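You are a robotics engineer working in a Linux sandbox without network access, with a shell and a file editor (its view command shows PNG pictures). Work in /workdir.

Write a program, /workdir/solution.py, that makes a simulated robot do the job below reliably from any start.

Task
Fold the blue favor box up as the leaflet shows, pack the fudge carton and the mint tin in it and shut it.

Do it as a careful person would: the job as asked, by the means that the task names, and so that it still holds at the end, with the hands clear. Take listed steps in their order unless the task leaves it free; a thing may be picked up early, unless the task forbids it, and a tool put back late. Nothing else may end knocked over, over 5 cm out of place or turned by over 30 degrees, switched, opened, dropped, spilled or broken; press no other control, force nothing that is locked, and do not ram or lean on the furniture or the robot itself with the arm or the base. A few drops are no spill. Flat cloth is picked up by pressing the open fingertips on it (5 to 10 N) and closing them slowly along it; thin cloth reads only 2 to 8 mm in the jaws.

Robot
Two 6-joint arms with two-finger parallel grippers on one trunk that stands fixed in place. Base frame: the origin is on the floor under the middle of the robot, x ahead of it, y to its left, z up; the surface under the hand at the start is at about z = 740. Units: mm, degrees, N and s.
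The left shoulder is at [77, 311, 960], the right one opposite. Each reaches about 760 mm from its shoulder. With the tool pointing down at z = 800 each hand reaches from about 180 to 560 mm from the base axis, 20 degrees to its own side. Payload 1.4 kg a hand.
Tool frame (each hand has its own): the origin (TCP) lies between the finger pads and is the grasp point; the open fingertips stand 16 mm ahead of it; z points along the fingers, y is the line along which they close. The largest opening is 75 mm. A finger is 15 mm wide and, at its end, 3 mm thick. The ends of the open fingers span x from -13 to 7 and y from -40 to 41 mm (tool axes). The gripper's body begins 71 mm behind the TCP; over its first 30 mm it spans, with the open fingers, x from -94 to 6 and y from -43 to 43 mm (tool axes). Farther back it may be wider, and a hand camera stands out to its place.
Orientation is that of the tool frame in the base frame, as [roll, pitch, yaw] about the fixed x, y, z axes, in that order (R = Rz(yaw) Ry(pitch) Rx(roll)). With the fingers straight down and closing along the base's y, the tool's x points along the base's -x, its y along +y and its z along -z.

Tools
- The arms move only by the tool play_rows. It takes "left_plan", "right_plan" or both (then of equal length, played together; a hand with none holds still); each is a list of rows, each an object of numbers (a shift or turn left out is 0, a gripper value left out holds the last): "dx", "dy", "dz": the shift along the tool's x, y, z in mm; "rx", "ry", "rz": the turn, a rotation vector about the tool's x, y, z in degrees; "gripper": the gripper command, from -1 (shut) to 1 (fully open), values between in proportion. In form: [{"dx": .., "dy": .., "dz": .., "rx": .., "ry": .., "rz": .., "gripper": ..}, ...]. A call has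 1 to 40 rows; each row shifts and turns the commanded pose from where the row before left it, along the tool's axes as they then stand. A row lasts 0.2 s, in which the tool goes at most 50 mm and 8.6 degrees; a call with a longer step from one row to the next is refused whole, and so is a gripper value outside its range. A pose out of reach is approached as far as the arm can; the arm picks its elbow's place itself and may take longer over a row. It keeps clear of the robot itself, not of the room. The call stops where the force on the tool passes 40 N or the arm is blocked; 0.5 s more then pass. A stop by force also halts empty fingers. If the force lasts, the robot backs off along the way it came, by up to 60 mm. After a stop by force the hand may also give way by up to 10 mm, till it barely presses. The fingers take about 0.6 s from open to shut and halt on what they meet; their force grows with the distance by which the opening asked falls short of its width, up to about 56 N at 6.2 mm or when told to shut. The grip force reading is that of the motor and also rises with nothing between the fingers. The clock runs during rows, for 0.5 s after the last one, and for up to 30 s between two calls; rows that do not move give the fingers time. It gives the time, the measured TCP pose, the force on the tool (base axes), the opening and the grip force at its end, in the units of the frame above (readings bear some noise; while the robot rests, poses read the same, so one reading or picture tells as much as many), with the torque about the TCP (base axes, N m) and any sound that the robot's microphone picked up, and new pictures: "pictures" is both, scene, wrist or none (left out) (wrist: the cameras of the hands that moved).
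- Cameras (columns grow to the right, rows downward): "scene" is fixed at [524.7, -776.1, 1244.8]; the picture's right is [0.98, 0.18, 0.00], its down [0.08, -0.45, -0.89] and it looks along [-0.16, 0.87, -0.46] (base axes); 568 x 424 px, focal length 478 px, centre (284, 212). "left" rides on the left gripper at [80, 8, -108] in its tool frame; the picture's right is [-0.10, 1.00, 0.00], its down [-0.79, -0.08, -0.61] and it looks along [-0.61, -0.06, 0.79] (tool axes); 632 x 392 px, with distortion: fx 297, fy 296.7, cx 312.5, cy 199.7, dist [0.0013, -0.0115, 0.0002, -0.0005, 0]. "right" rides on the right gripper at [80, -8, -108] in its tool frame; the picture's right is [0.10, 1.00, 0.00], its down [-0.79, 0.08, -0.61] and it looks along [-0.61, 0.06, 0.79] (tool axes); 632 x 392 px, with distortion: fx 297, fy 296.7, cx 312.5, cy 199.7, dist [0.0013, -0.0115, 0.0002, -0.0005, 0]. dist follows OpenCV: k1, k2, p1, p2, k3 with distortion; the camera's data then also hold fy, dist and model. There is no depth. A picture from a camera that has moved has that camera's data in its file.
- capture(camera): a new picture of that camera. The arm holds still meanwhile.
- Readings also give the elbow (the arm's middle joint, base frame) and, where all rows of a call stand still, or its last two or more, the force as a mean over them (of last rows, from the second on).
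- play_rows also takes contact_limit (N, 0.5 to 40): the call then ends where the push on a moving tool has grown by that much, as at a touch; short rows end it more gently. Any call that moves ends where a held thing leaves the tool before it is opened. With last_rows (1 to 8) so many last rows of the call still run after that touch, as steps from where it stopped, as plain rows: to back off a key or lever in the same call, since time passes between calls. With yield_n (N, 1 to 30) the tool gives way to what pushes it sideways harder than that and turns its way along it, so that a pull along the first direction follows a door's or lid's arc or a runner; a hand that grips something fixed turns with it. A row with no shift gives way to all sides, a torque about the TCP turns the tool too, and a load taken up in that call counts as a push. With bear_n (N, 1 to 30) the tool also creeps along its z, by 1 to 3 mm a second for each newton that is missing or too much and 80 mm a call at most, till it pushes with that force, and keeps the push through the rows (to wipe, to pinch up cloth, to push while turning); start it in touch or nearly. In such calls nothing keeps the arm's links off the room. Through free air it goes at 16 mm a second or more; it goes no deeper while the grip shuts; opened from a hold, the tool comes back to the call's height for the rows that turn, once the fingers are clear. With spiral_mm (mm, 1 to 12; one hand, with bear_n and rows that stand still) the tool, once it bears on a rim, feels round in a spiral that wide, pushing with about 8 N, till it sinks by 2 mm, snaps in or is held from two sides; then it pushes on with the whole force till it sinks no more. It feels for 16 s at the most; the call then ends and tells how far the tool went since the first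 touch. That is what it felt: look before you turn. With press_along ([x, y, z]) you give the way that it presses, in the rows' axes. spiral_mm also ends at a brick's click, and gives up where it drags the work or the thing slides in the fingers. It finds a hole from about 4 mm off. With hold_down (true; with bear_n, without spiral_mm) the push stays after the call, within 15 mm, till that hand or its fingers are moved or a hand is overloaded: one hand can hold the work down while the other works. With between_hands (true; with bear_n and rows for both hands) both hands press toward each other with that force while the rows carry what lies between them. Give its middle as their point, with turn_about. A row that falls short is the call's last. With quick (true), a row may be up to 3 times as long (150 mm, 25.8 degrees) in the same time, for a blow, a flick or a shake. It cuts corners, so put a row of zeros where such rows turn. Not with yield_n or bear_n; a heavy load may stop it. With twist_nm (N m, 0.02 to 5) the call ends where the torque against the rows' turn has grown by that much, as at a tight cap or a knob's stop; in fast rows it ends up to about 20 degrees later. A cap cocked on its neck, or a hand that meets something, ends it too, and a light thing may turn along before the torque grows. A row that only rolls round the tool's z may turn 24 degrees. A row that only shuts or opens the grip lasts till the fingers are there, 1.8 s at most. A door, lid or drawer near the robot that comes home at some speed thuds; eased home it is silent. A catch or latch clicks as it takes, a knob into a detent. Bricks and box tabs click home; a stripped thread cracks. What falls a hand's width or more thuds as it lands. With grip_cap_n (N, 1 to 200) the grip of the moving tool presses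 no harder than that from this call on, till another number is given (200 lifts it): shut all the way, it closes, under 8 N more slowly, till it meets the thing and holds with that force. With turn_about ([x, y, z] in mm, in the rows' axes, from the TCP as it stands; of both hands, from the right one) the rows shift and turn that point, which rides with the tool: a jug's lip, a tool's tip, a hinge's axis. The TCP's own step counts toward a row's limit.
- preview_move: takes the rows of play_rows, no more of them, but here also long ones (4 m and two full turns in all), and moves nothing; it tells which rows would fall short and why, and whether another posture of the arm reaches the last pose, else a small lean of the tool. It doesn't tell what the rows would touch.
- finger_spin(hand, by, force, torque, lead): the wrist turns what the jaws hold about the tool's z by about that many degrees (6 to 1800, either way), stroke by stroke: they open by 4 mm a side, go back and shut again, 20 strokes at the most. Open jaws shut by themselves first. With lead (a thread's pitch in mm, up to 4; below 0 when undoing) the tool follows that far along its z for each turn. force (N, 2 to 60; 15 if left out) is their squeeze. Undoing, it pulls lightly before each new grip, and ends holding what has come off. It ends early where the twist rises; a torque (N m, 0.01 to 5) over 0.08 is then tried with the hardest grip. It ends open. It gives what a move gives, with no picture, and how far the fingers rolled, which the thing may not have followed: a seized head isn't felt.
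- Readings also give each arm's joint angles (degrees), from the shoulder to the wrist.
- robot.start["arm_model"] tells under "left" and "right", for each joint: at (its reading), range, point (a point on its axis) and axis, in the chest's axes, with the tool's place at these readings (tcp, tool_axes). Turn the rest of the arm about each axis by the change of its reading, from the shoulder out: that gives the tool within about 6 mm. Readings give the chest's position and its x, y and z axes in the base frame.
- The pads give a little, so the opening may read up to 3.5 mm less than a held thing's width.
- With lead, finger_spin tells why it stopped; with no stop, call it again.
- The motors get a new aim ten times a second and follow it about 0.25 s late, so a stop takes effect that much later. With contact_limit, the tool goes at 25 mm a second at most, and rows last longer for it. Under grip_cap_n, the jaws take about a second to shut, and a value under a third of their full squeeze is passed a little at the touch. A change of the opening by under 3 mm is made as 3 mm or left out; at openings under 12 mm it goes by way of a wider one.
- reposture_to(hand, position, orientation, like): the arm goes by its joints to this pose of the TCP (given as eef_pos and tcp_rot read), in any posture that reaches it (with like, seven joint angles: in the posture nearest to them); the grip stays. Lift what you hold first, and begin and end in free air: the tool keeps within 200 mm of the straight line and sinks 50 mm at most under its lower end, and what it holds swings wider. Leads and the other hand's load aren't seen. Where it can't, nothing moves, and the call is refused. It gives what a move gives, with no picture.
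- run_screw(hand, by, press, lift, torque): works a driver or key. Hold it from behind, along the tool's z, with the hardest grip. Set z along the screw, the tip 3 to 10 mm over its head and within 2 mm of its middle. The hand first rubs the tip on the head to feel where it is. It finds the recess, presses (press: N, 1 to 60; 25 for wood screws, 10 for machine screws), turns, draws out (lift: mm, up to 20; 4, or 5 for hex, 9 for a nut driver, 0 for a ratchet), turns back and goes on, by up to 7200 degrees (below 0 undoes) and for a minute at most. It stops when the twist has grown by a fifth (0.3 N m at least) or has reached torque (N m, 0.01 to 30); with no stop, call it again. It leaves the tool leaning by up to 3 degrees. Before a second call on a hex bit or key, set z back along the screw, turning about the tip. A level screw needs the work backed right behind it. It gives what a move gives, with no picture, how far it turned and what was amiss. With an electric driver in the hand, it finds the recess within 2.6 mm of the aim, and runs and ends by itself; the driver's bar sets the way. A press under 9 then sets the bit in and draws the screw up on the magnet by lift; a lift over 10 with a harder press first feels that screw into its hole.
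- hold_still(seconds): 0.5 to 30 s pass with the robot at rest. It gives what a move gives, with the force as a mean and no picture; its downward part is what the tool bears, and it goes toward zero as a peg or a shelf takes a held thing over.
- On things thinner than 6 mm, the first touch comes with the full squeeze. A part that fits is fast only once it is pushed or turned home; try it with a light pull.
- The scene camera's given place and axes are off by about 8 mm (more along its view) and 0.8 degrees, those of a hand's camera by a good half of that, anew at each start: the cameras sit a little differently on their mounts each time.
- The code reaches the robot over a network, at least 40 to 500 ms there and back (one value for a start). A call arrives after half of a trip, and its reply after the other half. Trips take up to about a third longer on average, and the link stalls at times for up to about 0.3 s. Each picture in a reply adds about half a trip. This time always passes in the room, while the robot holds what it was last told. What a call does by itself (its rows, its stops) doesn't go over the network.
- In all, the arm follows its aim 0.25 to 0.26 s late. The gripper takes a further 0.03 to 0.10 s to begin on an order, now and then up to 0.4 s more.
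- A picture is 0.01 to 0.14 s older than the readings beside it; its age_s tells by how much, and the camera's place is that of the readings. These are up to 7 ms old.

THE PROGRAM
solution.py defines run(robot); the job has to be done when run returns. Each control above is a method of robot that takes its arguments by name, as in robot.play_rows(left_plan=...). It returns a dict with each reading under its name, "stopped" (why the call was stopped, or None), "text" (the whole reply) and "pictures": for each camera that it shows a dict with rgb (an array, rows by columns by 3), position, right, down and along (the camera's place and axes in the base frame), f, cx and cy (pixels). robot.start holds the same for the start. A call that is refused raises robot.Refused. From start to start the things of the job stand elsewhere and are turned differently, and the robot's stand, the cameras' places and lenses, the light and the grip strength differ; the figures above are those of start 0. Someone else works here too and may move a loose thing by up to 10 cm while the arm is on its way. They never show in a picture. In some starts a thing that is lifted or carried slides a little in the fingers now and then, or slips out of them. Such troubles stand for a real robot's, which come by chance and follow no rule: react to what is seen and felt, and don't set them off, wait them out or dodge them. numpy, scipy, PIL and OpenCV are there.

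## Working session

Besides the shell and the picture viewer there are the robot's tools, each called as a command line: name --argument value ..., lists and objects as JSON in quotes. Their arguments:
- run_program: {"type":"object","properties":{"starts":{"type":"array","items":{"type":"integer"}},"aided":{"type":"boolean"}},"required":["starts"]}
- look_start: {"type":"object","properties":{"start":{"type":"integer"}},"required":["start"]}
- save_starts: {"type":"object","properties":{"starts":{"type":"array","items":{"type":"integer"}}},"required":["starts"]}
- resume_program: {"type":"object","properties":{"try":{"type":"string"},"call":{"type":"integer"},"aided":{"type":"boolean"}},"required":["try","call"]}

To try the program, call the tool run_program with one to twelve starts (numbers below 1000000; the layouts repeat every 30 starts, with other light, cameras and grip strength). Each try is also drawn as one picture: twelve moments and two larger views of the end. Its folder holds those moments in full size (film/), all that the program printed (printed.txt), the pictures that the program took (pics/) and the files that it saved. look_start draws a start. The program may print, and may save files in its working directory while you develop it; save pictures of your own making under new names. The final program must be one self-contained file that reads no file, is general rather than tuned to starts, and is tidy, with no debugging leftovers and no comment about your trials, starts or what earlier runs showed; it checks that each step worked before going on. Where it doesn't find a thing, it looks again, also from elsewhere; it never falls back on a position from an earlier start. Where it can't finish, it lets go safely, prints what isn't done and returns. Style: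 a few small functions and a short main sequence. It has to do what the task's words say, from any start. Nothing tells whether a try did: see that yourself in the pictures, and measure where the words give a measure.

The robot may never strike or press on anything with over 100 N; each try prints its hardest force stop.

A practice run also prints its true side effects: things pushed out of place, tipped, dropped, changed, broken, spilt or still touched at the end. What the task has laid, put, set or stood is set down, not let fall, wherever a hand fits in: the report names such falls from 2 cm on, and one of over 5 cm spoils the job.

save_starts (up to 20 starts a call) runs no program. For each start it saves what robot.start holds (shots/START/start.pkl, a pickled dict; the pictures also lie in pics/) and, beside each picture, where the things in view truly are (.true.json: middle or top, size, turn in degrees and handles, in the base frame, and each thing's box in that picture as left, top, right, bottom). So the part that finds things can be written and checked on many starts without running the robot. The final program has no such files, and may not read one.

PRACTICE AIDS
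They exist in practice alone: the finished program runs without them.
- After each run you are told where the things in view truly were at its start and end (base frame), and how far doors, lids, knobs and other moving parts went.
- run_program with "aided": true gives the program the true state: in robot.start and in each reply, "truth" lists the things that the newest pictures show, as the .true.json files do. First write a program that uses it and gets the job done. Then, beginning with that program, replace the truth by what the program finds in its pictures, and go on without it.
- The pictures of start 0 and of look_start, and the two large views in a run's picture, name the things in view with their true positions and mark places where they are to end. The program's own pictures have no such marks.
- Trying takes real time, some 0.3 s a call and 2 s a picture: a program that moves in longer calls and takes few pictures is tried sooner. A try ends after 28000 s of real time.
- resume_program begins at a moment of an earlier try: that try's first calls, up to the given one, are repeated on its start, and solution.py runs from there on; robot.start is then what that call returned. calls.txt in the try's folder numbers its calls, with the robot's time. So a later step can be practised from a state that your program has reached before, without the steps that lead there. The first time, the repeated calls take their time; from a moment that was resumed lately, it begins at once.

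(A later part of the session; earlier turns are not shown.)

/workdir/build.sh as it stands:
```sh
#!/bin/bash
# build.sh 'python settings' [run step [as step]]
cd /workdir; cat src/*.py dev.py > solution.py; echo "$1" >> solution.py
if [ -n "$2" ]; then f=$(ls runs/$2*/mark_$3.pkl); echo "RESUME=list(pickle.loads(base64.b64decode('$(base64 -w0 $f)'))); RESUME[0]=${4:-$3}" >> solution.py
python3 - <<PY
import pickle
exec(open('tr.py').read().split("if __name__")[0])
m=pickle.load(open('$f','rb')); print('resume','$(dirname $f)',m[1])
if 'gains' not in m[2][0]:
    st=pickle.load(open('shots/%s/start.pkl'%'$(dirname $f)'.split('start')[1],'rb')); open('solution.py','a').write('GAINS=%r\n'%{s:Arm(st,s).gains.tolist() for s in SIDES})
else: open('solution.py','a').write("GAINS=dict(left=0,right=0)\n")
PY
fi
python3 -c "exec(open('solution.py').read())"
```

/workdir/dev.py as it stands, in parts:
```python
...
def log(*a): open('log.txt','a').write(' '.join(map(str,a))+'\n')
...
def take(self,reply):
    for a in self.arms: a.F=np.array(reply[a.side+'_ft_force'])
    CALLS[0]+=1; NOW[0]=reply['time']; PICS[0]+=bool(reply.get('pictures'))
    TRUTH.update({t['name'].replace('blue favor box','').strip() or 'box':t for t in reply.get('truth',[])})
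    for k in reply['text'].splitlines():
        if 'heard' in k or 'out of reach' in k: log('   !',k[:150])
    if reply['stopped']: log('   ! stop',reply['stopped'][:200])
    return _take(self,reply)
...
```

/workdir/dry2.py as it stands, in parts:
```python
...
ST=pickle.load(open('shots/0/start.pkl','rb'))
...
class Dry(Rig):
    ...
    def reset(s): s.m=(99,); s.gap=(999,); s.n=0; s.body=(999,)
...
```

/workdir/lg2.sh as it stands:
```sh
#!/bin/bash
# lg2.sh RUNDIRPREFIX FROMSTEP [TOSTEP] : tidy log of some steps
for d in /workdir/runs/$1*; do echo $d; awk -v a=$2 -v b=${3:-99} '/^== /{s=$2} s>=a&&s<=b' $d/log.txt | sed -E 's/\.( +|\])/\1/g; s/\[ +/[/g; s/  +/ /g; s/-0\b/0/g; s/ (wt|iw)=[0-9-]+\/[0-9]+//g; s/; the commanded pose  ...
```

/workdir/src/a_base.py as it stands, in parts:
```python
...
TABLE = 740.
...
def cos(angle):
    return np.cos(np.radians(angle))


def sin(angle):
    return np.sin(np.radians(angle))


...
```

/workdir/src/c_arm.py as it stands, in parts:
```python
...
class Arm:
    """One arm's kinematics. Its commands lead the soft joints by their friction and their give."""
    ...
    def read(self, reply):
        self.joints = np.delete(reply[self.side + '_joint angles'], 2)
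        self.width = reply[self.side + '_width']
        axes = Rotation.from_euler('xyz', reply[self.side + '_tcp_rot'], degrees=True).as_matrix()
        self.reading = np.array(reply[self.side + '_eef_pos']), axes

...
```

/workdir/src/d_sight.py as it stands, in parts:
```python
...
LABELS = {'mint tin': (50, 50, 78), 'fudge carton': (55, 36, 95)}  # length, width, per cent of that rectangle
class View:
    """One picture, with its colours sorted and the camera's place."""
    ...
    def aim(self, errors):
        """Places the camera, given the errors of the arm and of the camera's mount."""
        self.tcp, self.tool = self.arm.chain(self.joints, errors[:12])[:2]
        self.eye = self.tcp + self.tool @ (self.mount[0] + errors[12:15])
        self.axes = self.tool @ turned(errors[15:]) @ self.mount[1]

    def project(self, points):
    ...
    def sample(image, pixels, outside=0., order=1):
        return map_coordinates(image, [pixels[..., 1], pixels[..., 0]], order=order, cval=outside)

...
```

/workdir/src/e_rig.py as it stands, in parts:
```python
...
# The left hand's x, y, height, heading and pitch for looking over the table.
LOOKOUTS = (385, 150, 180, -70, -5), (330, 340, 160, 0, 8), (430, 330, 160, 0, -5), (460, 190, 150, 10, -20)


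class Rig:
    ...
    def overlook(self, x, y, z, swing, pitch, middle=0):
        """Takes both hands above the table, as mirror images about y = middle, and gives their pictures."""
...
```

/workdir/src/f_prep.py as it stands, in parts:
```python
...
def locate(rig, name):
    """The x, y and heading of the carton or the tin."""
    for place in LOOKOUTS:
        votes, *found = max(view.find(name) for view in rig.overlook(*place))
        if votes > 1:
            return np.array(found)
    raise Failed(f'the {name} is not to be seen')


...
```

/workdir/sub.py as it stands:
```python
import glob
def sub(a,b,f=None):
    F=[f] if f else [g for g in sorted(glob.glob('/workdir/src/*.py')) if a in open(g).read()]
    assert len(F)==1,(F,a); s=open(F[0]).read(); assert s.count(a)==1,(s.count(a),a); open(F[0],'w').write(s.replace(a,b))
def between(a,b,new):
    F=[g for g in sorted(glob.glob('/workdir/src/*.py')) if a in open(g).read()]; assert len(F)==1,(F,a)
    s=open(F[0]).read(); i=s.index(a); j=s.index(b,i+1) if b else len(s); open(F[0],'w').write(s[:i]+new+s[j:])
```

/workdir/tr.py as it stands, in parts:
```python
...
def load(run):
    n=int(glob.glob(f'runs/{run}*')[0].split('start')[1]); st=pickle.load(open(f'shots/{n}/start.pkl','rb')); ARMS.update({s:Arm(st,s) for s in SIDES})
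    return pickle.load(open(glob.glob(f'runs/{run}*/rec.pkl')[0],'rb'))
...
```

run_program --starts '[5,6,7,8]' --aided true

```text
start 5: the program ran to its end; ended at 1322 s after 618 calls; force stops 0; side effects: none; picture: runs/095_start5/film.png
truly, at the start (base frame, mm): blue favor box middle [384.0, 19.0, 741.0], turned 122.0 degrees; fudge carton middle [478.0, 235.0, 749.0], turned -137.0 degrees; blue favor box inside top [383.0, 18.0, 743.0], turned 122.0 degrees; mint tin middle [273.0, -281.0, 749.0], turned 9.0 degrees; blue favor box right front ear middle [399.0, 160.0, 741.0], turned to -0.0 degrees (shut 90.0, open 0.0); blue favor box right side middle [325.0, 114.0, 741.0], turned to -0.0 degrees (shut 90.0, open 0.0); blue favor box left lid wing middle [291.0, -157.0, 741.0], turned to 0.0 degrees (shut 90.0, open 0.0); blue favor box front wall middle [458.0, 65.0, 741.0], turned to -0.0 degrees (shut 90.0, open 0.0); blue favor box right back ear middle [251.0, 68.0, 741.0], turned to 0.0 degrees (shut 90.0, open 0.0); blue favor box left back ear middle [370.0, -122.0, 741.0], turned to 0.0 degrees (shut 90.0, open 0.0); blue favor box wall top middle [483.0, 81.0, 741.0], turned to -0.0 degrees (shut 90.0, open 0.0); blue favor box lid middle [241.0, -70.0, 741.0], turned to 0.0 degrees (shut 90.0, open 0.0); blue favor box inner wall middle [507.0, 96.0, 741.0], turned to -0.0 degrees (shut 90.0, open 0.0); blue favor box back wall middle [310.0, -27.0, 741.0], turned to -0.0 degrees (shut 90.0, open 0.0); blue favor box lid flap middle [175.0, -111.0, 741.0], turned to -0.0 degrees (shut 90.0, open 0.0); blue favor box left side middle [444.0, -76.0, 741.0], turned to -0.0 degrees (shut 90.0, open 0.0)
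truly, at the end (base frame, mm): blue favor box wall top middle [351.0, 106.0, 793.0], turned to 85.2 degrees (shut 90.0, open 0.0); blue favor box front wall middle [350.0, 110.0, 767.0], turned to 89.5 degrees (shut 90.0, open 0.0); blue favor box inner wall middle [351.0, 103.0, 768.0], turned to 93.9 degrees (shut 90.0, open 0.0); blue favor box lid flap middle [352.0, 98.0, 769.0], turned to 86.3 degrees (shut 90.0, open 0.0); blue favor box back wall middle [374.0, -13.0, 767.0], turned to 87.6 degrees (shut 90.0, open 0.0); blue favor box lid middle [363.0, 42.0, 791.0], turned to 93.4 degrees (shut 90.0, open 0.0); blue favor box left lid wing middle [442.0, 60.0, 773.0], turned to 93.9 degrees (shut 90.0, open 0.0); blue favor box left side middle [446.0, 65.0, 767.0], turned to 91.2 degrees (shut 90.0, open 0.0); blue favor box right lid wing middle [283.0, 29.0, 773.0], turned to 94.1 degrees (shut 90.0, open 0.0); blue favor box right side middle [277.0, 33.0, 767.0], turned to 90.1 degrees (shut 90.0, open 0.0); leaflet middle [729.0, -188.0, 873.0], turned -94.0 degrees
truly, parts that move: blue favor box right front ear turns from 90 (shut) to 0 (open) degrees: -0 at the start, -64.8 to 149.5 on the way, 89.6 at the end; blue favor box right side turns from 90 (shut) to 0 (open) degrees: -0 at the start, -0 to 157.8 on the way, 90.1 at the end; blue favor box left lid wing turns from 90 (shut) to 0 (open) degrees: 0 at the start, 0 to 158.2 on the way, 93.9 at the end; blue favor box front wall turns from 90 (shut) to 0 (open) degrees: -0 at the start, -0 to 90.5 on the way, 89.5 at the end; blue favor box right back ear turns from 90 (shut) to 0 (open) degrees: 0 at the start, -68.6 to 148.4 on the way, 89.5 at the end; blue favor box left back ear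 turns from 90 (shut) to 0 (open) degrees: 0 at the start, -66.5 to 146.8 on the way, 89.5 at the end; blue favor box wall top turns from 90 (shut) to 0 (open) degrees: -0 at the start, -0 to 98.7 on the way, 85.2 at the end; blue favor box lid turns from 90 (shut) to 0 (open) degrees: 0 at the start, -0.1 to 93.4 on the way, 93.4 at the end
Trouble while trying to set the fudge carton aside: the fudge carton is not in the left hand
Trouble while trying to fold the right front ear: a hand could not follow its path
The box is folded, packed and shut.

start 6: the program ran to its end; ended at 1425 s after 557 calls; force stops 0; side effects: none; picture: runs/095_start6/film.png
truly, at the start (base frame, mm): blue favor box middle [452.0, -58.0, 741.0], turned -90.0 degrees; fudge carton middle [496.0, 172.0, 749.0], turned -12.0 degrees; blue favor box inside top [454.0, -58.0, 743.0], turned -90.0 degrees; mint tin middle [470.0, -261.0, 749.0], turned 165.0 degrees; blue favor box right front ear middle [365.0, -170.0, 741.0], turned to -0.0 degrees (shut 90.0, open 0.0); blue favor box right side middle [452.0, -170.0, 741.0], turned to -0.0 degrees (shut 90.0, open 0.0)
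truly, at the end (base frame, mm): blue favor box middle [474.0, 6.0, 742.0], turned 91.0 degrees; fudge carton middle [368.0, 416.0, 749.0], turned 1.0 degrees; mint tin middle [328.0, -410.0, 749.0], turned 160.0 degrees; blue favor box left lid wing middle [304.0, -79.0, 760.0], turned to 93.0 degrees (shut 90.0, open 0.0); blue favor box right lid wing middle [300.0, 97.0, 755.0], turned to 46.2 degrees (shut 90.0, open 0.0); blue favor box lid middle [305.0, 2.0, 741.0], turned to 0.0 degrees (shut 90.0, open 0.0); blue favor box left back ear middle [416.0, -53.0, 766.0], turned to 87.6 degrees (shut 90.0, open 0.0); blue favor box back wall middle [387.0, 4.0, 742.0], turned to -0.1 degrees (shut 90.0, open 0.0); blue favor box lid flap middle [228.0, 0.0, 742.0], turned to 0.2 degrees (shut 90.0, open 0.0); blue favor box right back ear middle [413.0, 62.0, 767.0], turned to 87.0 degrees (shut 90.0, open 0.0); blue favor box left side middle [476.0, -80.0, 767.0], turned to 91.1 degrees (shut 90.0, open 0.0); blue favor box right side middle [472.0, 92.0, 767.0], turned to 90.8 degrees (shut 90.0, open 0.0); blue favor box wall top middle [533.0, 7.0, 793.0], turned to 85.2 degrees (shut 90.0, open 0.0); blue favor box inner wall middle [529.0, 7.0, 768.0], turned to 93.9 degrees (shut 90.0, open 0.0); blue favor box front wall middle [536.0, 7.0, 767.0], turned to 89.5 degrees (shut 90.0, open 0.0)
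truly, parts that move: blue favor box right front ear turns from 90 (shut) to 0 (open) degrees: -0 at the start, -62.4 to 151.2 on the way, 89.6 at the end; blue favor box right side turns from 90 (shut) to 0 (open) degrees: -0 at the start, -0 to 156.8 on the way, 90.8 at the end; blue favor box left front ear turns from 90 (shut) to 0 (open) degrees: -0 at the start, -34.5 to 150.1 on the way, 89.6 at the end; blue favor box front wall turns from 90 (shut) to 0 (open) degrees: -0 at the start, -0.1 to 90.6 on the way, 89.5 at the end; blue favor box wall top turns from 90 (shut) to 0 (open) degrees: -0 at the start, -0 to 98.2 on the way, 85.2 at the end; blue favor box left side turns from 90 (shut) to 0 (open) degrees: -0 at the start, -0 to 148.3 on the way, 91.1 at the end; blue favor box inner wall turns from 90 (shut) to 0 (open) degrees: -0 at the start, -1.6 to 109.2 on the way, 93.9 at the end; blue favor box right back ear turns from 90 (shut) to 0 (open) degrees: 0 at the start, -65.3 to 147.2 on the way, 87 at the end
Trouble while trying to fold the left lid wing: the panel slipped off the finger
The job is not finished: could not fold the right lid wing.

start 7: the program ran to its end; ended at 1240 s after 560 calls; force stops 0; side effects: none; picture: runs/095_start7/film.png
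truly, at the start (base frame, mm): blue favor box middle [454.0, -202.0, 741.0], turned 29.0 degrees; fudge carton middle [454.0, 192.0, 749.0], turned -73.0 degrees; blue favor box inside top [454.0, -200.0, 743.0], turned 29.0 degrees; mint tin middle [511.0, -424.0, 749.0], turned 154.0 degrees; blue favor box left front ear middle [399.0, -333.0, 741.0], turned to -0.0 degrees (shut 90.0, open 0.0); blue favor box left side middle [356.0, -256.0, 741.0], turned to -0.0 degrees (shut 90.0, open 0.0); blue favor box lid flap middle [335.0, 14.0, 741.0], turned to 0.0 degrees (shut 90.0, open 0.0); blue favor box left back ear middle [314.0, -180.0, 741.0], turned to 0.0 degrees (shut 90.0, open 0.0)
truly, at the end (base frame, mm): blue favor box wall top middle [356.0, 106.0, 793.0], turned to 83.8 degrees (shut 90.0, open 0.0); blue favor box front wall middle [356.0, 109.0, 767.0], turned to 89.5 degrees (shut 90.0, open 0.0); blue favor box back wall middle [374.0, -14.0, 767.0], turned to 87.7 degrees (shut 90.0, open 0.0); blue favor box inner wall middle [357.0, 102.0, 768.0], turned to 95.4 degrees (shut 90.0, open 0.0); blue favor box lid flap middle [357.0, 98.0, 767.0], turned to 85.3 degrees (shut 90.0, open 0.0); blue favor box lid middle [366.0, 41.0, 790.0], turned to 94.5 degrees (shut 90.0, open 0.0); blue favor box left side middle [450.0, 60.0, 767.0], turned to 91.2 degrees (shut 90.0, open 0.0); blue favor box right lid wing middle [285.0, 31.0, 772.0], turned to 93.9 degrees (shut 90.0, open 0.0); blue favor box right side middle [279.0, 35.0, 767.0], turned to 90.6 degrees (shut 90.0, open 0.0)
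truly, parts that move: blue favor box left front ear turns from 90 (shut) to 0 (open) degrees: -0 at the start, -33.9 to 150.6 on the way, 89.6 at the end; blue favor box left side turns from 90 (shut) to 0 (open) degrees: -0 at the start, -0 to 148.2 on the way, 91.2 at the end; blue favor box lid flap turns from 90 (shut) to 0 (open) degrees: 0 at the start, 0 to 114.5 on the way, 85.3 at the end; blue favor box left back ear turns from 90 (shut) to 0 (open) degrees: 0 at the start, -33.8 to 147.5 on the way, 89.5 at the end; blue favor box back wall turns from 90 (shut) to 0 (open) degrees: -0 at the start, -3.8 to 90.5 on the way, 87.7 at the end; blue favor box lid turns from 90 (shut) to 0 (open) degrees: -0 at the start, -0.1 to 94.5 on the way, 94.5 at the end; blue favor box left lid wing turns from 90 (shut) to 0 (open) degrees: 0 at the start, 0 to 164.1 on the way, 97.4 at the end; blue favor box right back ear turns from 90 (shut) to 0 (open) degrees: 0 at the start, -40 to 148.7 on the way, 89.5 at the end
Trouble while trying to fold the right front ear: a hand could not follow its path
The box is folded, packed and shut.

start 8: the program ran to its end; ended at 183 s after 100 calls; force stops 0; side effects: none; picture: runs/095_start8/film.png
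truly, at the start (base frame, mm): blue favor box middle [465.0, 34.0, 741.0], turned -146.0 degrees; fudge carton middle [426.0, 290.0, 749.0], turned 166.0 degrees; blue favor box inside top [466.0, 33.0, 743.0], turned -146.0 degrees; mint tin middle [396.0, -403.0, 749.0], turned -176.0 degrees; blue favor box right back ear middle [421.0, -100.0, 741.0], turned to 0.0 degrees (shut 90.0, open 0.0); blue favor box right lid wing middle [478.0, -165.0, 741.0], turned to 0.0 degrees (shut 90.0, open 0.0); blue favor box right front ear middle [324.0, 44.0, 741.0], turned to -0.0 degrees (shut 90.0, open 0.0); blue favor box inner wall middle [385.0, 154.0, 741.0], turned to -0.0 degrees (shut 90.0, open 0.0); blue favor box wall top middle [401.0, 131.0, 741.0], turned to -0.0 degrees (shut 90.0, open 0.0); blue favor box front wall middle [417.0, 107.0, 741.0], turned to -0.0 degrees (shut 90.0, open 0.0); blue favor box right side middle [372.0, -28.0, 741.0], turned to -0.0 degrees (shut 90.0, open 0.0); blue favor box back wall middle [514.0, -38.0, 741.0], turned to -0.0 degrees (shut 90.0, open 0.0); blue favor box lid middle [560.0, -106.0, 741.0], turned to -0.0 degrees (shut 90.0, open 0.0); blue favor box left front ear middle [510.0, 169.0, 741.0], turned to -0.0 degrees (shut 90.0, open 0.0); blue favor box lid flap middle [603.0, -171.0, 741.0], turned to 0.0 degrees (shut 90.0, open 0.0); blue favor box left side middle [558.0, 97.0, 741.0], turned to -0.0 degrees (shut 90.0, open 0.0)
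truly, at the end (base frame, mm): blue favor box middle [465.0, 34.0, 741.0], turned -146.0 degrees; fudge carton middle [426.0, 290.0, 749.0], turned 166.0 degrees; blue favor box inside top [466.0, 33.0, 743.0], turned -146.0 degrees; mint tin middle [396.0, -403.0, 749.0], turned -176.0 degrees; blue favor box right lid wing middle [478.0, -165.0, 741.0], turned to 0.0 degrees (shut 90.0, open 0.0); blue favor box left front ear middle [510.0, 169.0, 741.0], turned to -0.0 degrees (shut 90.0, open 0.0); blue favor box inner wall middle [385.0, 154.0, 741.0], turned to -0.0 degrees (shut 90.0, open 0.0); blue favor box wall top middle [401.0, 131.0, 741.0], turned to -0.0 degrees (shut 90.0, open 0.0); blue favor box front wall middle [417.0, 107.0, 741.0], turned to -0.0 degrees (shut 90.0, open 0.0); blue favor box right back ear middle [421.0, -100.0, 741.0], turned to 0.0 degrees (shut 90.0, open 0.0); blue favor box lid middle [560.0, -106.0, 741.0], turned to -0.0 degrees (shut 90.0, open 0.0); blue favor box left side middle [558.0, 97.0, 741.0], turned to -0.0 degrees (shut 90.0, open 0.0); blue favor box lid flap middle [603.0, -171.0, 741.0], turned to 0.0 degrees (shut 90.0, open 0.0); blue favor box back wall middle [514.0, -38.0, 741.0], turned to -0.0 degrees (shut 90.0, open 0.0); blue favor box right side middle [372.0, -28.0, 741.0], turned to -0.0 degrees (shut 90.0, open 0.0); blue favor box right front ear middle [324.0, 44.0, 741.0], turned to -0.0 degrees (shut 90.0, open 0.0)
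truly, parts that move: blue favor box right back ear turns from 90 (shut) to 0 (open) degrees: 0 at the start, 0 to 0 on the way, 0 at the end; blue favor box right lid wing turns from 90 (shut) to 0 (open) degrees: 0 at the start, 0 to 0 on the way, 0 at the end; blue favor box right front ear turns from 90 (shut) to 0 (open) degrees: -0 at the start, -0 to -0 on the way, -0 at the end; blue favor box inner wall turns from 90 (shut) to 0 (open) degrees: -0 at the start, -0 to -0 on the way, -0 at the end; blue favor box wall top turns from 90 (shut) to 0 (open) degrees: -0 at the start, -0 to -0 on the way, -0 at the end; blue favor box front wall turns from 90 (shut) to 0 (open) degrees: -0 at the start, -0 to -0 on the way, -0 at the end; blue favor box right side turns from 90 (shut) to 0 (open) degrees: -0 at the start, -0 to -0 on the way, -0 at the end; blue favor box back wall turns from 90 (shut) to 0 (open) degrees: -0 at the start, -0 to -0 on the way, -0 at the end
Trouble while trying to set the mint tin aside: the mint tin is not to be seen
Trouble while trying to set the mint tin aside: the mint tin is not to be seen
Trouble while trying to set the mint tin aside: the mint tin is not to be seen
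Trouble while trying to set the mint tin aside: the mint tin is not to be seen
Trouble while trying to set the mint tin aside: the mint tin is not to be seen
Trouble while trying to set the mint tin aside: the mint tin is not to be seen
The job is not finished: could not set the mint tin aside.
```

```bash
cd /workdir; ./lg2.sh 095_start5 2 3; ./lg2.sh 095_start5 7 7; ./lg2.sh 095_start7 7 7; ./lg2.sh 095_start6 11 12; ./lg2.sh 095_start8 1
```

```text
/workdir/runs/095_start5
== 2 set the mint tin aside call 10 t 15
== 3 set the fudge carton aside call 33 t 60
 ! stop stopped in row 1 (left hand): the held thing left the tool
 TROUBLE #50 the fudge carton is not in the left hand ['<lambda>:1241', 'set_aside:800', 'set_down:779']
/workdir/runs/095_start5
== 7 fold the right front ear call 231 t 495
 #233 step lr ok 0.82 [341 90 90] err [0 1 0] rfe=-35/-36 1s
 #235 hold rl ok 0.86 [341 90 90] err [0 1 0] 1s
 #239 fold_ear l ok 0.86 [343 90 90] err [2 1 0] 0s
 ! left hand out of reach, approached as far as the arm can: row 1 (row 1: the arm can't take that pose from this posture; short by 0.0 mm and 3.0 degree
 TROUBLE #246 a hand could not follow its path ['step:1232', 'fold_ear:1013', 'grip:604']
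 #254 step lr ok 0.84 [325 59 90] err [2 2 1] rfe=89/88 1s
/workdir/runs/095_start7
== 7 fold the right front ear call 169 t 387
 #171 step lr ok 0.81 [345 84 451] err [-4 -1 0] rfe=-18/-18 1s
 #173 hold rl ok 0.85 [344 83 450] err [-5 -2 -1] 1s
 #177 fold_ear l ok 0.85 [345 83 450] err [-4 -2 -1] 0s
 ! left hand out of reach, approached as far as the arm can: row 1 (row 1: the arm can't take that pose from this posture; short by 0.0 mm and 4.0 degree
 TROUBLE #184 a hand could not follow its path ['step:1232', 'fold_ear:1013', 'grip:604']
 #192 step lr ok 0.86 [318 48 450] err [-4 -1 -1] rfe=90/88 1s
/workdir/runs/095_start6
== 11 fold the left lid wing call 344 t 877
 #346 step lr ok 0.91 [342 89 91] err [7 -2 0] llw=-2/0 1s
 #349 carry l ok 0.75 [341 88 91] err [6 -3 0] 0s
 #358 bring lr ok 0.83 [426 35 34] err [6 -4 -1] 1s
 #361 carry l ok 0.87 [427 34 34] err [7 -5 -1] 0s
 #370 bring lr ok 0.85 [482 4 0] err [6 -5 0] 1s
 #372 hold lr ok 0.78 [482 4 0] err [6 -5 0] 1s
 #376 meet r ok 0.76 [483 5 0] err [7 -4 0] 0s
 TROUBLE #381 the panel slipped off the finger ['step:1232', 'fold_wing:986', 'crease:972', 'nip:930']
 #389 step lr ok 0.82 [483 21 -4] err [6 -5 0] llw=9/9 1s
 #392 carry l ok 0.89 [483 20 -4] err [6 -6 0] 0s
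 #401 bring lr ok 0.82 [480 2 1] err [6 -5 0] 1s
 #403 hold lr ok 0.80 [480 1 1] err [6 -6 0] 1s
 #407 meet r ok 0.77 [481 1 0] err [7 -6 -1] 0s
 #423 step lr ok 0.81 [480 1 1] err [6 -6 0] llw=93/93 1s
== 12 fold the right lid wing call 423 t 1056
 #425 step lr ok 0.85 [480 -1 1] err [6 -8 0] rlw=2/0 1s
 #427 hold rl ok 0.83 [479 0 1] err [5 -7 0] 1s
 #431 meet l ok 0.74 [480 0 1] err [6 -7 0] 0s
 #440 meet l ok 0.78 [480 0 1] err [6 -7 0] 0s
 #454 step lr ok 0.80 [480 1 1] err [6 -6 0] rlw=64/44 1s
 #456 hold rl ok 0.68 [480 1 1] err [6 -6 0] rlw=63/44 1s
 #460 meet l ok 0.43 [480 1 1] err [6 -6 0] rlw=60/44 0s
 #470 step lr ok 0.80 [480 2 0] err [6 -5 -1] rlw=63/43 1s
 #472 hold rl ok 0.79 [480 1 1] err [6 -6 0] rlw=47/43 1s
 #476 meet l ok 0.75 [480 1 1] err [6 -6 0] 0s
 #486 step lr ok 0.81 [480 1 1] err [6 -5 0] rlw=64/45 1s
 #488 hold rl ok 0.80 [481 1 1] err [7 -5 0] rlw=49/45 1s
 #492 meet l ok 0.74 [480 1 1] err [6 -5 0] 0s
 #502 step lr ok 0.82 [480 1 1] err [6 -5 0] rlw=64/45 1s
 #504 hold rl ok 0.79 [481 1 1] err [7 -5 0] 1s
 #508 meet l ok 0.72 [480 1 1] err [6 -5 0] 0s
 #521 step lr ok 0.81 [480 0 1] err [6 -6 0] rlw=64/47 1s
 #523 hold rl ok 0.83 [481 1 1] err [7 -5 0] 1s
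 #527 meet l ok 0.75 [481 1 1] err [7 -5 0] 0s
 #537 step lr ok 0.82 [480 1 1] err [6 -5 0] rlw=65/47 1s
 #539 hold rl ok 0.84 [480 1 1] err [6 -5 0] 1s
 #543 meet l ok 0.74 [480 1 1] err [6 -5 0] 0s
 TROUBLE #551 could not fold the right lid wing ['fold:1233', 'attempt:1327']
END call 557 t 1424.5 pics 106
/workdir/runs/095_start8
== 1 find the blank call 0 t 0
 #10 calibrate l ok 0.85 [469 32 124] err [4 -2 0] 2s
 #10 calibrate l ok 0.92 [464 33 124] err [-1 -1 0] 1s
 #10 calibrate l ok 0.86 [463 31 124] err [-2 -3 0] 0s
 #10 calibrate r ok 0.89 [465 33 124] err [0 -1 0] 0s
 #10 calibrate r ok 0.94 [464 32 124] err [-1 -2 0] 0s
 #10 calibrate r ok 0.86 [465 34 124] err [0 0 0] 0s
 #10 calibrate l ok 0.87 [465 33 124] err [0 -1 0] 0s
 #10 calibrate r ok 0.88 [464 34 124] err [-1 0 0] 0s
== 2 set the mint tin aside call 10 t 18
 TROUBLE #18 the mint tin is not to be seen ['<lambda>:1241', 'set_aside:792']
 TROUBLE #32 the mint tin is not to be seen ['<lambda>:1241', 'set_aside:792']
 TROUBLE #46 the mint tin is not to be seen ['<lambda>:1241', 'set_aside:792']
 TROUBLE #60 the mint tin is not to be seen ['<lambda>:1241', 'set_aside:792']
 TROUBLE #74 the mint tin is not to be seen ['<lambda>:1241', 'set_aside:792']
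 TROUBLE #88 the mint tin is not to be seen ['<lambda>:1241', 'set_aside:792']
 TROUBLE #94 could not set the mint tin aside ['attempt:1327']
END call 100 t 183.0 pics 28
```

```bash
cd /workdir; cat mont.py; ls runs/095_start8/pics | head -40; python3 - <<'E'
import cv2,numpy as np,glob
F=sorted(glob.glob('/workdir/runs/095_start8/pics/*_right.png'))[5:9]
I=[cv2.imread(f) for f in F]; print(F)
cv2.imwrite('/workdir/v/a.png',np.vstack([np.hstack(I[:2]),np.hstack(I[2:])]))
E
```

```text
import sys,cv2,numpy as np
# usage: mont.py out cols scale files...
out,cols,sc=sys.argv[1],int(sys.argv[2]),float(sys.argv[3])
ims=[]
for f in sys.argv[4:]:
    im=cv2.imread(f)
    if im is None: continue
    im=cv2.resize(im,None,fx=sc,fy=sc,interpolation=cv2.INTER_CUBIC if sc>1 else cv2.INTER_AREA)
    cv2.putText(im,f.split('/')[-1][:-4],(3,12),0,0.45,(0,255,255),1)
    ims.append(im)
H=max(i.shape[0] for i in ims);W=max(i.shape[1] for i in ims)
rows=(len(ims)+cols-1)//cols
M=np.zeros((rows*H,cols*W,3),np.uint8)
for k,im in enumerate(ims): M[k//cols*H:k//cols*H+im.shape[0],k%cols*W:k%cols*W+im.shape[1]]=im
cv2.imwrite(out,M)
000_left.json
000_left.png
000_right.json
000_right.png
000_scene.json
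000_scene.png
005_left.json
005_left.png
005_right.json
005_right.png
007_left.json
007_left.png
007_right.json
007_right.png
010_left.json
010_left.png
010_right.json
010_right.png
013_left.json
013_left.png
013_right.json
013_right.png
016_left.json
016_left.png
016_right.json
016_right.png
018_left.json
018_left.png
018_right.json
018_right.png
021_left.json
021_left.png
021_right.json
021_right.png
024_left.json
024_left.png
024_right.json
024_right.png
034_left.json
034_left.png
['/workdir/runs/095_start8/pics/016_right.png', '/workdir/runs/095_start8/pics/018_right.png', '/workdir/runs/095_start8/pics/021_right.png', '/workdir/runs/095_start8/pics/024_right.png']
```

View /workdir/v/a.png

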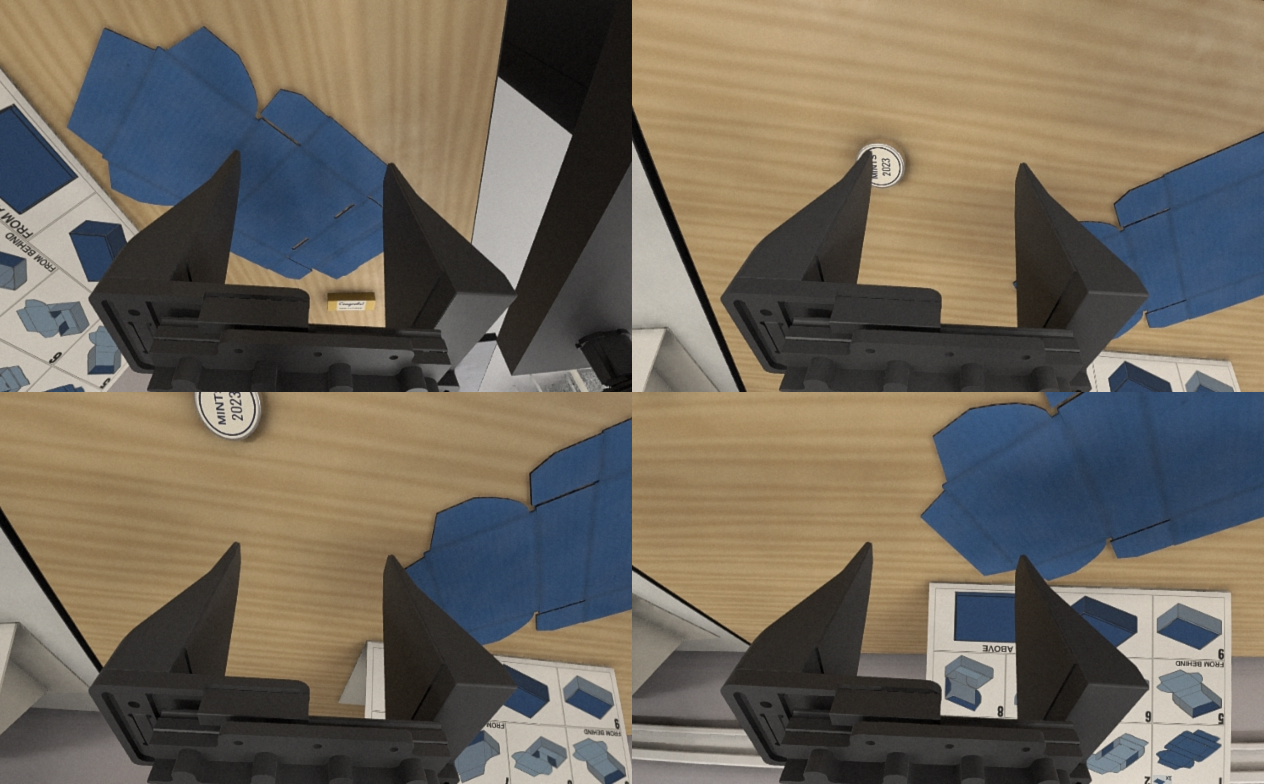

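```bash
cd /workdir; cat > t17.py <<'E'
exec(open('dry2.py').read().split("if __name__")[0])
import json
P=[]
for n in range(30):
    T={}
    for f in glob.glob(f'shots/{n}/pics/*.true.json'):
        J=json.load(open(f)); J=J if isinstance(J,list) else J.get('things',J)
        for t in J: T[t['name']]=t
    P+=[T[k]['centre'][:2] for k in LABELS if k in T]
P=np.array(P); print(len(P),P.min(0),P.max(0),np.abs(P[:,1]).min())
g=Dry((0,0,0)); V={a:View(ST['pictures'][a.side],Arm(ST,a.side)) for a in g.arms}
G=np.stack(np.meshgrid(np.arange(230,621,10),np.arange(-540,541,10),[TABLE+19]),-1)[:,:,0].astype(float)
ring=np.array([[40*cos(a),40*sin(a),0] for a in range(0,360,30)]+[[0,0,0]])
for a,v in V.items():
    m=np.zeros(v.hidden.shape,np.uint8); cv2.fillPoly(m,[np.array([[235,140],[240,285],[385,285],[388,150],[520,290],[520,392],[85,392],[85,295]])],1); v.hidden=np.float32(m)
def cover(place):
    g.reset(); g.overlook(*place); c=np.zeros(G.shape[:2],bool)
    for a,v in V.items():
        v.joints=a.wanted; v.aim(np.zeros(18)); px=v.project(G[:,:,None]+ring)
        c|=(v.sample(v.hidden,px,1)==0).all(2)&(np.linalg.norm(G-v.eye,axis=2)<430)
    return c,g.m[0],g.gap[0],g.body[0]
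C=[cover(p) for p in LOOKOUTS]; N=sum(c[0]*1 for c in C); print([c[1:] for c in C])
def pr(N): print('\n'.join(''.join(str(k) if k else '.' for k in row) for row in N.T[::2,54:])); print((N==0).mean())
pr(N)
cands=[]
for p in product((300,340,380,420,460,500),(170,250,330,410),(170,200),(0,),(8,0,-8,-16)):
    try: c=cover(p)
    except Failed: g=Dry((0,0,0)); V=dict(zip(g.arms,V.values())); continue
    if c[1]>8: cands.append((p,c))
for k in range(4):
    p,c=max(cands,key=lambda c:(c[1][0]*np.array([3,1,.1,0,0,0,0,0,0,0])[N]).sum()); N=N+c[0]; print(p,c[1:],(N==0).mean(),(N<2).mean())
pr(N)
E
time python3 t17.py
```

```text
60 [ 273. -521.] [595. 451.] 52.0
[(20, 93, 258), (17, 151, 181), (22, 544, 204), (32, 257, 190)]
111111111111...........................................
1111111111111..........................................
.....1111111211111.....................................
........111222111111111111111111111111.................
........11222211111111111111111111111111111111111111111
.......1222222211111111......11111111111111111111111111
.......2222222211111..........111111111.1...11111111111
.11111222222222211.............1111111........111111111
1111122222222221..............1111111...........1111111
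111112222222322221111111......1111111.............11111
11111122222222222111111111111222222221111111.......1111
1111111112222222221111111111122222222111111111111111122
111111121121222222111......1.22223333222221111111111111
..22233222232333333111111111333333333212111211111111111
1111222222223333222211111111122222223111111112111111111
1111122222233322222211111111222222221111111111121111111
1111111222221212222221111111212222221111111111112111111
11111111211121112222211111121211122221111111111...11111
1111111211111111122222111..1111111122111111111.....1111
11111122111111112222221111111111111111111111.........11
0.2658256880733945
(300, 250, 200, 0, 8) (10, 392, 116) 0.13027522935779817 0.6032110091743119
(300, 410, 200, 0, 8) (9, 552, 116) 0.07912844036697247 0.4871559633027523
(500, 250, 200, 0, 0) (15, 409, 280) 0.05619266055045872 0.34977064220183485
(340, 250, 170, 0, -8) (30, 392, 153) 0.04908256880733945 0.21834862385321102
221111111111....111....................................
2222222222222122222221111111111111111..................
1111122222223333332222222222222222222222222111111111111
1111111122233433333333333333333333333322222222222222111
1111111122333222323333333333322232333333333333333333322
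1112222344333343322233322211122121213333333333333233332
2222222433333333333333332222222222223332322232322222222
2333323333333333332232222222211222223323333332333222111
233223333333332112.222222222212222233222233332223321111
2222233333323222211233332222212222233222222332222221111
2222223332222222211233333333323232233333333332221112211
2222221112222222222233333333332222333233333332322222222
1222111211212222222332222223222223444333443332222222111
1.22233222232333334333333333533334444323223432222211111
2222333333334444345433333333322223334222222333211111111
2222233333344433334433333333433333332222211111121111111
2222222333332323344443333333433333332222222222223221111
2222222232223222344443333334342223333222222222211122111
1222222322211111133333222112222222233222222222111112111
111222332111111122333322222222212121222222221111111..11
0.04908256880733945
real	0m4.672s
user	0m4.768s
sys	0m0.092s
```

```bash
cd /workdir; sed -i 's/np.arange(230,621,10)/np.arange(250,641,10)/; s/if c\[1\]>8/if c[1]>12/; s/(300,340,380,420,460,500),(170,250,330,410),(170,200),(0,),(8,0,-8,-16)/(310,340,370,400,440,480,510),(170,250,330,410),(170,190),(0,),(8,0,-8,-16)/' t17.py; python3 t17.py | tail -25
```

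```text
(310, 250, 170, 0, 8) (16, 276, 126) 0.13211009174311927 0.613302752293578
(370, 250, 170, 0, 0) (23, 395, 202) 0.10252293577981651 0.43027522935779816
(510, 250, 190, 0, -16) (27, 390, 274) 0.06926605504587156 0.3048165137614679
(310, 410, 170, 0, 8) (15, 539, 125) 0.037155963302752296 0.23279816513761467
1122222221111.....11111111.............................
1111122222223222232222222222211111111111111111.........
1111111122233322333333333333333333333322222222222111111
1111111122333322232333333333332223233333333333333322222
1112222333322332222223322221121212122333333333232222222
11222224433344433333233332221.1111111332322232222221122
2333333333333444332223222222111222222323333322333222111
3333233333333433121222222222112222223222333322223322211
3332233333333233311133332222112222223222223322222232221
2222223332222222211123333333223232223333333332222223211
2222222112222222221223333333222222233233333323333332222
2222111211212222221232222223122223344333443332233322221
1122233222232333334233333333533333344323223432222222211
1112222222223333222322222222222222223111111223222221111
2222233333344433333432222222322222221111111112232111111
2222222333332323334443333333423333332222211111112111111
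2222222232223222334443333334332223333222222222211121111
2222222322222222244444333223322222233222222222111112211
2222223322221112234444333333322222222222222211111111.11
112223222211111122233222222222222222211221111111111....
0.037155963302752296
```

```bash
cd /workdir; python3 - <<'E'
from sub import *
sub("""LOOKOUTS = (385, 150, 180, -70, -5), (330, 340, 160, 0, 8), (430, 330, 160, 0, -5), (460, 190, 150, 10, -20)
""","""LOOKOUTS = (385, 150, 180, -70, -5), (330, 340, 160, 0, 8), (430, 330, 160, 0, -5), (460, 190, 150, 10, -20)
MORE_LOOKOUTS = (370, 250, 170, 0, 0), (310, 250, 170, 0, 8), (510, 250, 190, 0, -16), (310, 410, 170, 0, 8)
""")
sub("""    for place in LOOKOUTS:
        votes""","""    for place in LOOKOUTS + MORE_LOOKOUTS:
        votes""")
E
python3 dry2.py 2>&1 | head -12; sed -n '236,250p' runs/095_start5/calls.txt | cut -c1-200; python3 - <<'E'
import pickle
exec(open('/workdir/tr.py').read().split("if __name__")[0])
for r in ('095_start5','095_start7'):
    m=pickle.load(open(f'/workdir/runs/{r}/mark_7.pkl','rb')); print(m[1],[d['errors'] for d in m[2]], m[2][0]['range'])
E
```

```text
look ((17, 'left', 4, 'overlook:108'), (91, 'overlook:108', 5, 5), (181, 'left', 'overlook:108'), 18)
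left side ((15, 'right', 4, 'hold:21'), (51, 'lift:55', 6, 11), (148, 'left', 'hold:24'), 64)
wing the panel slipped off the finger ['fold_wing:118', 'crease:106']
front ear ((19, 'right', 4, 'overlook:108'), (81, 'fold_ear:142', 3, 17), (38, 'right', 'hold:24'), 48)
back ear ((11, 'left', 4, 'fold_ear:137'), (71, 'fold_ear:138', 3, 17), (47, 'right', 'hold:24'), 49)
right side ((15, 'left', 4, 'hold:21'), (51, 'lift:55', 12, 6), (148, 'right', 'hold:24'), 64)
wing the panel slipped off the finger ['fold_wing:118', 'crease:106']
front ear ((19, 'right', 4, 'overlook:108'), (72, 'fold_ear:142', 16, 15), (38, 'right', 'hold:24'), 48)
back ear ((17, 'left', 6, 'fold_ear:142'), (42, 'fold_ear:139', 16, 15), (47, 'right', 'hold:24'), 48)
front ((19, 'right', 4, 'overlook:108'), (72, 'lift:55', 6, 17), (36, 'right', 'hold:24'), 60)
front ((19, 'right', 4, 'overlook:108'), (43, 'fold_front:228', 6, 6), (36, 'right', 'hold:24'), 64)
front ((19, 'right', 4, 'overlook:108'), (43, 'fold_front:228', 6, 6), (36, 'right', 'hold:24'), 60)
236 505.8 s play_rows
237 508.4 s play_rows
238 511.4 s play_rows
239 512.2 s play_rows
240 514.2 s play_rows
241 515.2 s play_rows
242 518.4 s play_rows
243 525.2 s play_rows
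244 533.8 s hold_still
245 537.0 s play_rows
246 538.4 s play_rows
247 539.5 s play_rows
248 540.9 s play_rows
249 542.9 s play_rows
250 545.5 s play_rows
231 [array([-0.2,  0.5,  0.2, -1.4, -0.6,  0.1, -0.8,  2.3, -1.3,  0.1, -0.6,  0. ]), array([ 0.1,  0.9, -0.3, -2.3, -0.3,  1.7, -7. , -2.4,  0.8, -0.3, -0.4,  0. ])] [[-148.  173.]
 [ -88.  118.]
 [   2.  175.]
 [ -88.   88.]
 [   2.  178.]
 [-118.  118.]]
169 [array([ 0.6,  0.3,  0.2, -1.7,  0.1,  0.5, -6.6,  1.4, -0.3,  0.3, -0.5, -0. ]), array([-0.1,  0.5,  0.5,  2.6,  0.1, -1.2,  7.2, -1.4, -2.7, -0.3, -0.7, -0. ])] [[-148.  173.]
 [ -88.  118.]
 [   2.  175.]
 [ -88.   88.]
 [   2.  178.]
 [-118.  118.]]
```

```bash
cd /workdir; python3 - <<'E'
s=open('dev.py').read()
s=s.replace("log('   !',k[:150])","log('   !',k[:150] if 'heard' in k else (k[:400],[(a.side,reply[a.side+'_joint angles'],a.command.round(1).tolist()) for a in self.arms]).__repr__().replace('),','),\\n'))")
open('dev.py','w').write(s)
E
./build.sh "VERB=2; KEEP=1; STOP=7; TRIES=2; WATCH=('fold_ear','recover')" 095_start5 7
```

```text
resume runs/095_start5 231
```

resume_program --try "runs/095_start5" --call 231 --aided true

```text
start 5: the program ran to its end; ended at 545 s after 18 calls; force stops 0; side effects: none; picture: runs/096_start5/film.png
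truly, at the start (base frame, mm): blue favor box middle [384.0, 19.0, 741.0], turned 122.0 degrees; fudge carton middle [478.0, 235.0, 749.0], turned -137.0 degrees; blue favor box inside top [383.0, 18.0, 743.0], turned 122.0 degrees; mint tin middle [273.0, -281.0, 749.0], turned 9.0 degrees; blue favor box right front ear middle [399.0, 160.0, 741.0], turned to -0.0 degrees (shut 90.0, open 0.0); blue favor box right side middle [325.0, 114.0, 741.0], turned to -0.0 degrees (shut 90.0, open 0.0); blue favor box left lid wing middle [291.0, -157.0, 741.0], turned to 0.0 degrees (shut 90.0, open 0.0); blue favor box front wall middle [458.0, 65.0, 741.0], turned to -0.0 degrees (shut 90.0, open 0.0); blue favor box right back ear middle [251.0, 68.0, 741.0], turned to 0.0 degrees (shut 90.0, open 0.0); blue favor box left back ear middle [370.0, -122.0, 741.0], turned to 0.0 degrees (shut 90.0, open 0.0); blue favor box wall top middle [483.0, 81.0, 741.0], turned to -0.0 degrees (shut 90.0, open 0.0); blue favor box lid middle [241.0, -70.0, 741.0], turned to 0.0 degrees (shut 90.0, open 0.0); blue favor box inner wall middle [507.0, 96.0, 741.0], turned to -0.0 degrees (shut 90.0, open 0.0); blue favor box back wall middle [310.0, -27.0, 741.0], turned to -0.0 degrees (shut 90.0, open 0.0); blue favor box lid flap middle [175.0, -111.0, 741.0], turned to -0.0 degrees (shut 90.0, open 0.0); blue favor box left side middle [444.0, -76.0, 741.0], turned to -0.0 degrees (shut 90.0, open 0.0)
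truly, at the end (base frame, mm): blue favor box middle [340.0, 90.0, 742.0], turned -179.0 degrees; fudge carton middle [379.0, 411.0, 749.0], turned 178.0 degrees; blue favor box inside top [340.0, 88.0, 743.0], turned -179.0 degrees; mint tin middle [331.0, -413.0, 749.0], turned 4.0 degrees; blue favor box left back ear middle [443.0, 9.0, 767.0], turned to -34.1 degrees (shut 90.0, open 0.0); blue favor box back wall middle [341.0, 3.0, 742.0], turned to -0.0 degrees (shut 90.0, open 0.0); blue favor box inner wall middle [339.0, 235.0, 742.0], turned to -0.0 degrees (shut 90.0, open 0.0); blue favor box lid middle [342.0, -79.0, 742.0], turned to 0.4 degrees (shut 90.0, open 0.0); blue favor box left side middle [427.0, 91.0, 767.0], turned to 90.9 degrees (shut 90.0, open 0.0); blue favor box wall top middle [339.0, 206.0, 742.0], turned to -0.0 degrees (shut 90.0, open 0.0); blue favor box left lid wing middle [443.0, -81.0, 742.0], turned to 0.1 degrees (shut 90.0, open 0.0); blue favor box left front ear middle [397.0, 149.0, 767.0], turned to 89.2 degrees (shut 90.0, open 0.0); blue favor box right back ear middle [237.0, 8.0, 767.0], turned to -37.6 degrees (shut 90.0, open 0.0); blue favor box front wall middle [340.0, 177.0, 742.0], turned to 0.1 degrees (shut 90.0, open 0.0); blue favor box right front ear middle [283.0, 148.0, 767.0], turned to 89.1 degrees (shut 90.0, open 0.0); blue favor box right side middle [254.0, 89.0, 767.0], turned to 90.0 degrees (shut 90.0, open 0.0)
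truly, parts that move: blue favor box right front ear turns from 90 (shut) to 0 (open) degrees: -0 at the start, -64.8 to 150.2 on the way, 89.1 at the end; blue favor box right side turns from 90 (shut) to 0 (open) degrees: -0 at the start, -0 to 157.8 on the way, 90 at the end; blue favor box left lid wing turns from 90 (shut) to 0 (open) degrees: 0 at the start, 0 to 0.1 on the way, 0.1 at the end; blue favor box front wall turns from 90 (shut) to 0 (open) degrees: -0 at the start, -0 to 0.2 on the way, 0.1 at the end; blue favor box right back ear turns from 90 (shut) to 0 (open) degrees: 0 at the start, -68.6 to 0.2 on the way, -37.6 at the end; blue favor box left back ear turns from 90 (shut) to 0 (open) degrees: 0 at the start, -66.5 to 0.1 on the way, -34.1 at the end; blue favor box wall top turns from 90 (shut) to 0 (open) degrees: -0 at the start, -0 to -0 on the way, -0 at the end; blue favor box lid turns from 90 (shut) to 0 (open) degrees: 0 at the start, -0.1 to 0.4 on the way, 0.4 at the end
```

```bash
cd /workdir; ./lg2.sh 096 7; grep -n "out of reach" -r runs/0[6-9]*/log.txt | cut -c1-220 | tail
```

```text
/workdir/runs/096_start5
== 7 fold the right front ear call 231 t 0
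 #233 step lr ok 0.82 [342 90 90] err [1 1 0] rfe=-35/-36 2s
 #235 hold rl ok 0.88 [342 90 90] err [1 1 0] 1s
 238 fold_ear:12 l[-112 -91 70] d[-2 0 0] w64 F[1 -1 2] ls=91 lfe=89 lbe=-34 rs=90 rfe=-36 rbe=-38 
 #239 fold_ear l ok 0.87 [343 90 90] err [2 1 0] 1s
 241 fold_ear:13 l[-108 -91 31] d[2 0 0] w64 F[4 1 -2] 
 242 fold_ear:14 l[-71 -92 32] d[0 2 3] w2 F[-5 0 1] rfe=26 BOX[-1 -1 0 1]
 243 fold_ear:17 l[-68 -28 33] d[-1 -5 2] w2 F[5 1 2] rfe=150 BOX[1 0 1 -1]
 245 fold_ear:19 l[-51 -59 32] d[-3 -1 1] w2 F[5 0 -2] rfe=92 BOX[0 0 0 1]
 247 fold_ear:21 l[-46 -55 110] d[2 3 0] w30 F[0 1 -3] r[-5 116 111] d[0 -2 1] w0 F[-1 -1 -3] rfe=89 BOX[-1 0 0 0]
 #249 step lr ok 0.84 [341 91 91] err [1 1 0] rfe=90/89 2s
END call 249 t 545.0 pics 4
runs/087_start1/log.txt:22:   ! right hand out of reach, approached as far as the arm can: row 2 (row 2: the arm would meet the robot's body; short by 5.0 mm and 0.0 degrees)
runs/087_start1/log.txt:24:   ! right hand out of reach, approached as far as the arm can: row 1 (row 1: the arm would meet the robot's body; short by 5.0 mm and 1.0 degrees)
runs/087_start1/log.txt:26:   ! right hand out of reach, approached as far as the arm can: row 2 (row 2: the arm would meet the robot's body; short by 6.0 mm and 0.0 degrees)
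runs/087_start3/log.txt:7:   ! left hand out of reach, approached as far as the arm can: row 13 (row 13: the arm would meet the other arm; short by 4.0 mm and 0.0 degrees)
runs/087_start3/log.txt:9:   ! left hand out of reach, approached as far as the arm can: row 1 (row 1: the arm would meet the other arm; short by 10.0 mm and 2.0 degrees)
runs/087_start3/log.txt:10:   ! right hand out of reach, approached as far as the arm can: row 1 (row 1: the arm would meet the other arm; short by 9.0 mm and 2.0 degrees)
runs/087_start3/log.txt:12:   ! left hand out of reach, approached as far as the arm can: row 9 (row 9: the arm would meet the other arm; short by 6.0 mm and 0.0 degrees)
runs/087_start3/log.txt:14:   ! left hand out of reach, approached as far as the arm can: row 1 (row 1: the arm would meet the other arm; short by 12.0 mm and 2.0 degrees)
runs/095_start5/log.txt:51:   ! left hand out of reach, approached as far as the arm can: row 1 (row 1: the arm can't take that pose from this posture; short by 0.0 mm and 3.0 degree
runs/095_start7/log.txt:43:   ! left hand out of reach, approached as far as the arm can: row 1 (row 1: the arm can't take that pose from this posture; short by 0.0 mm and 4.0 degree
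```

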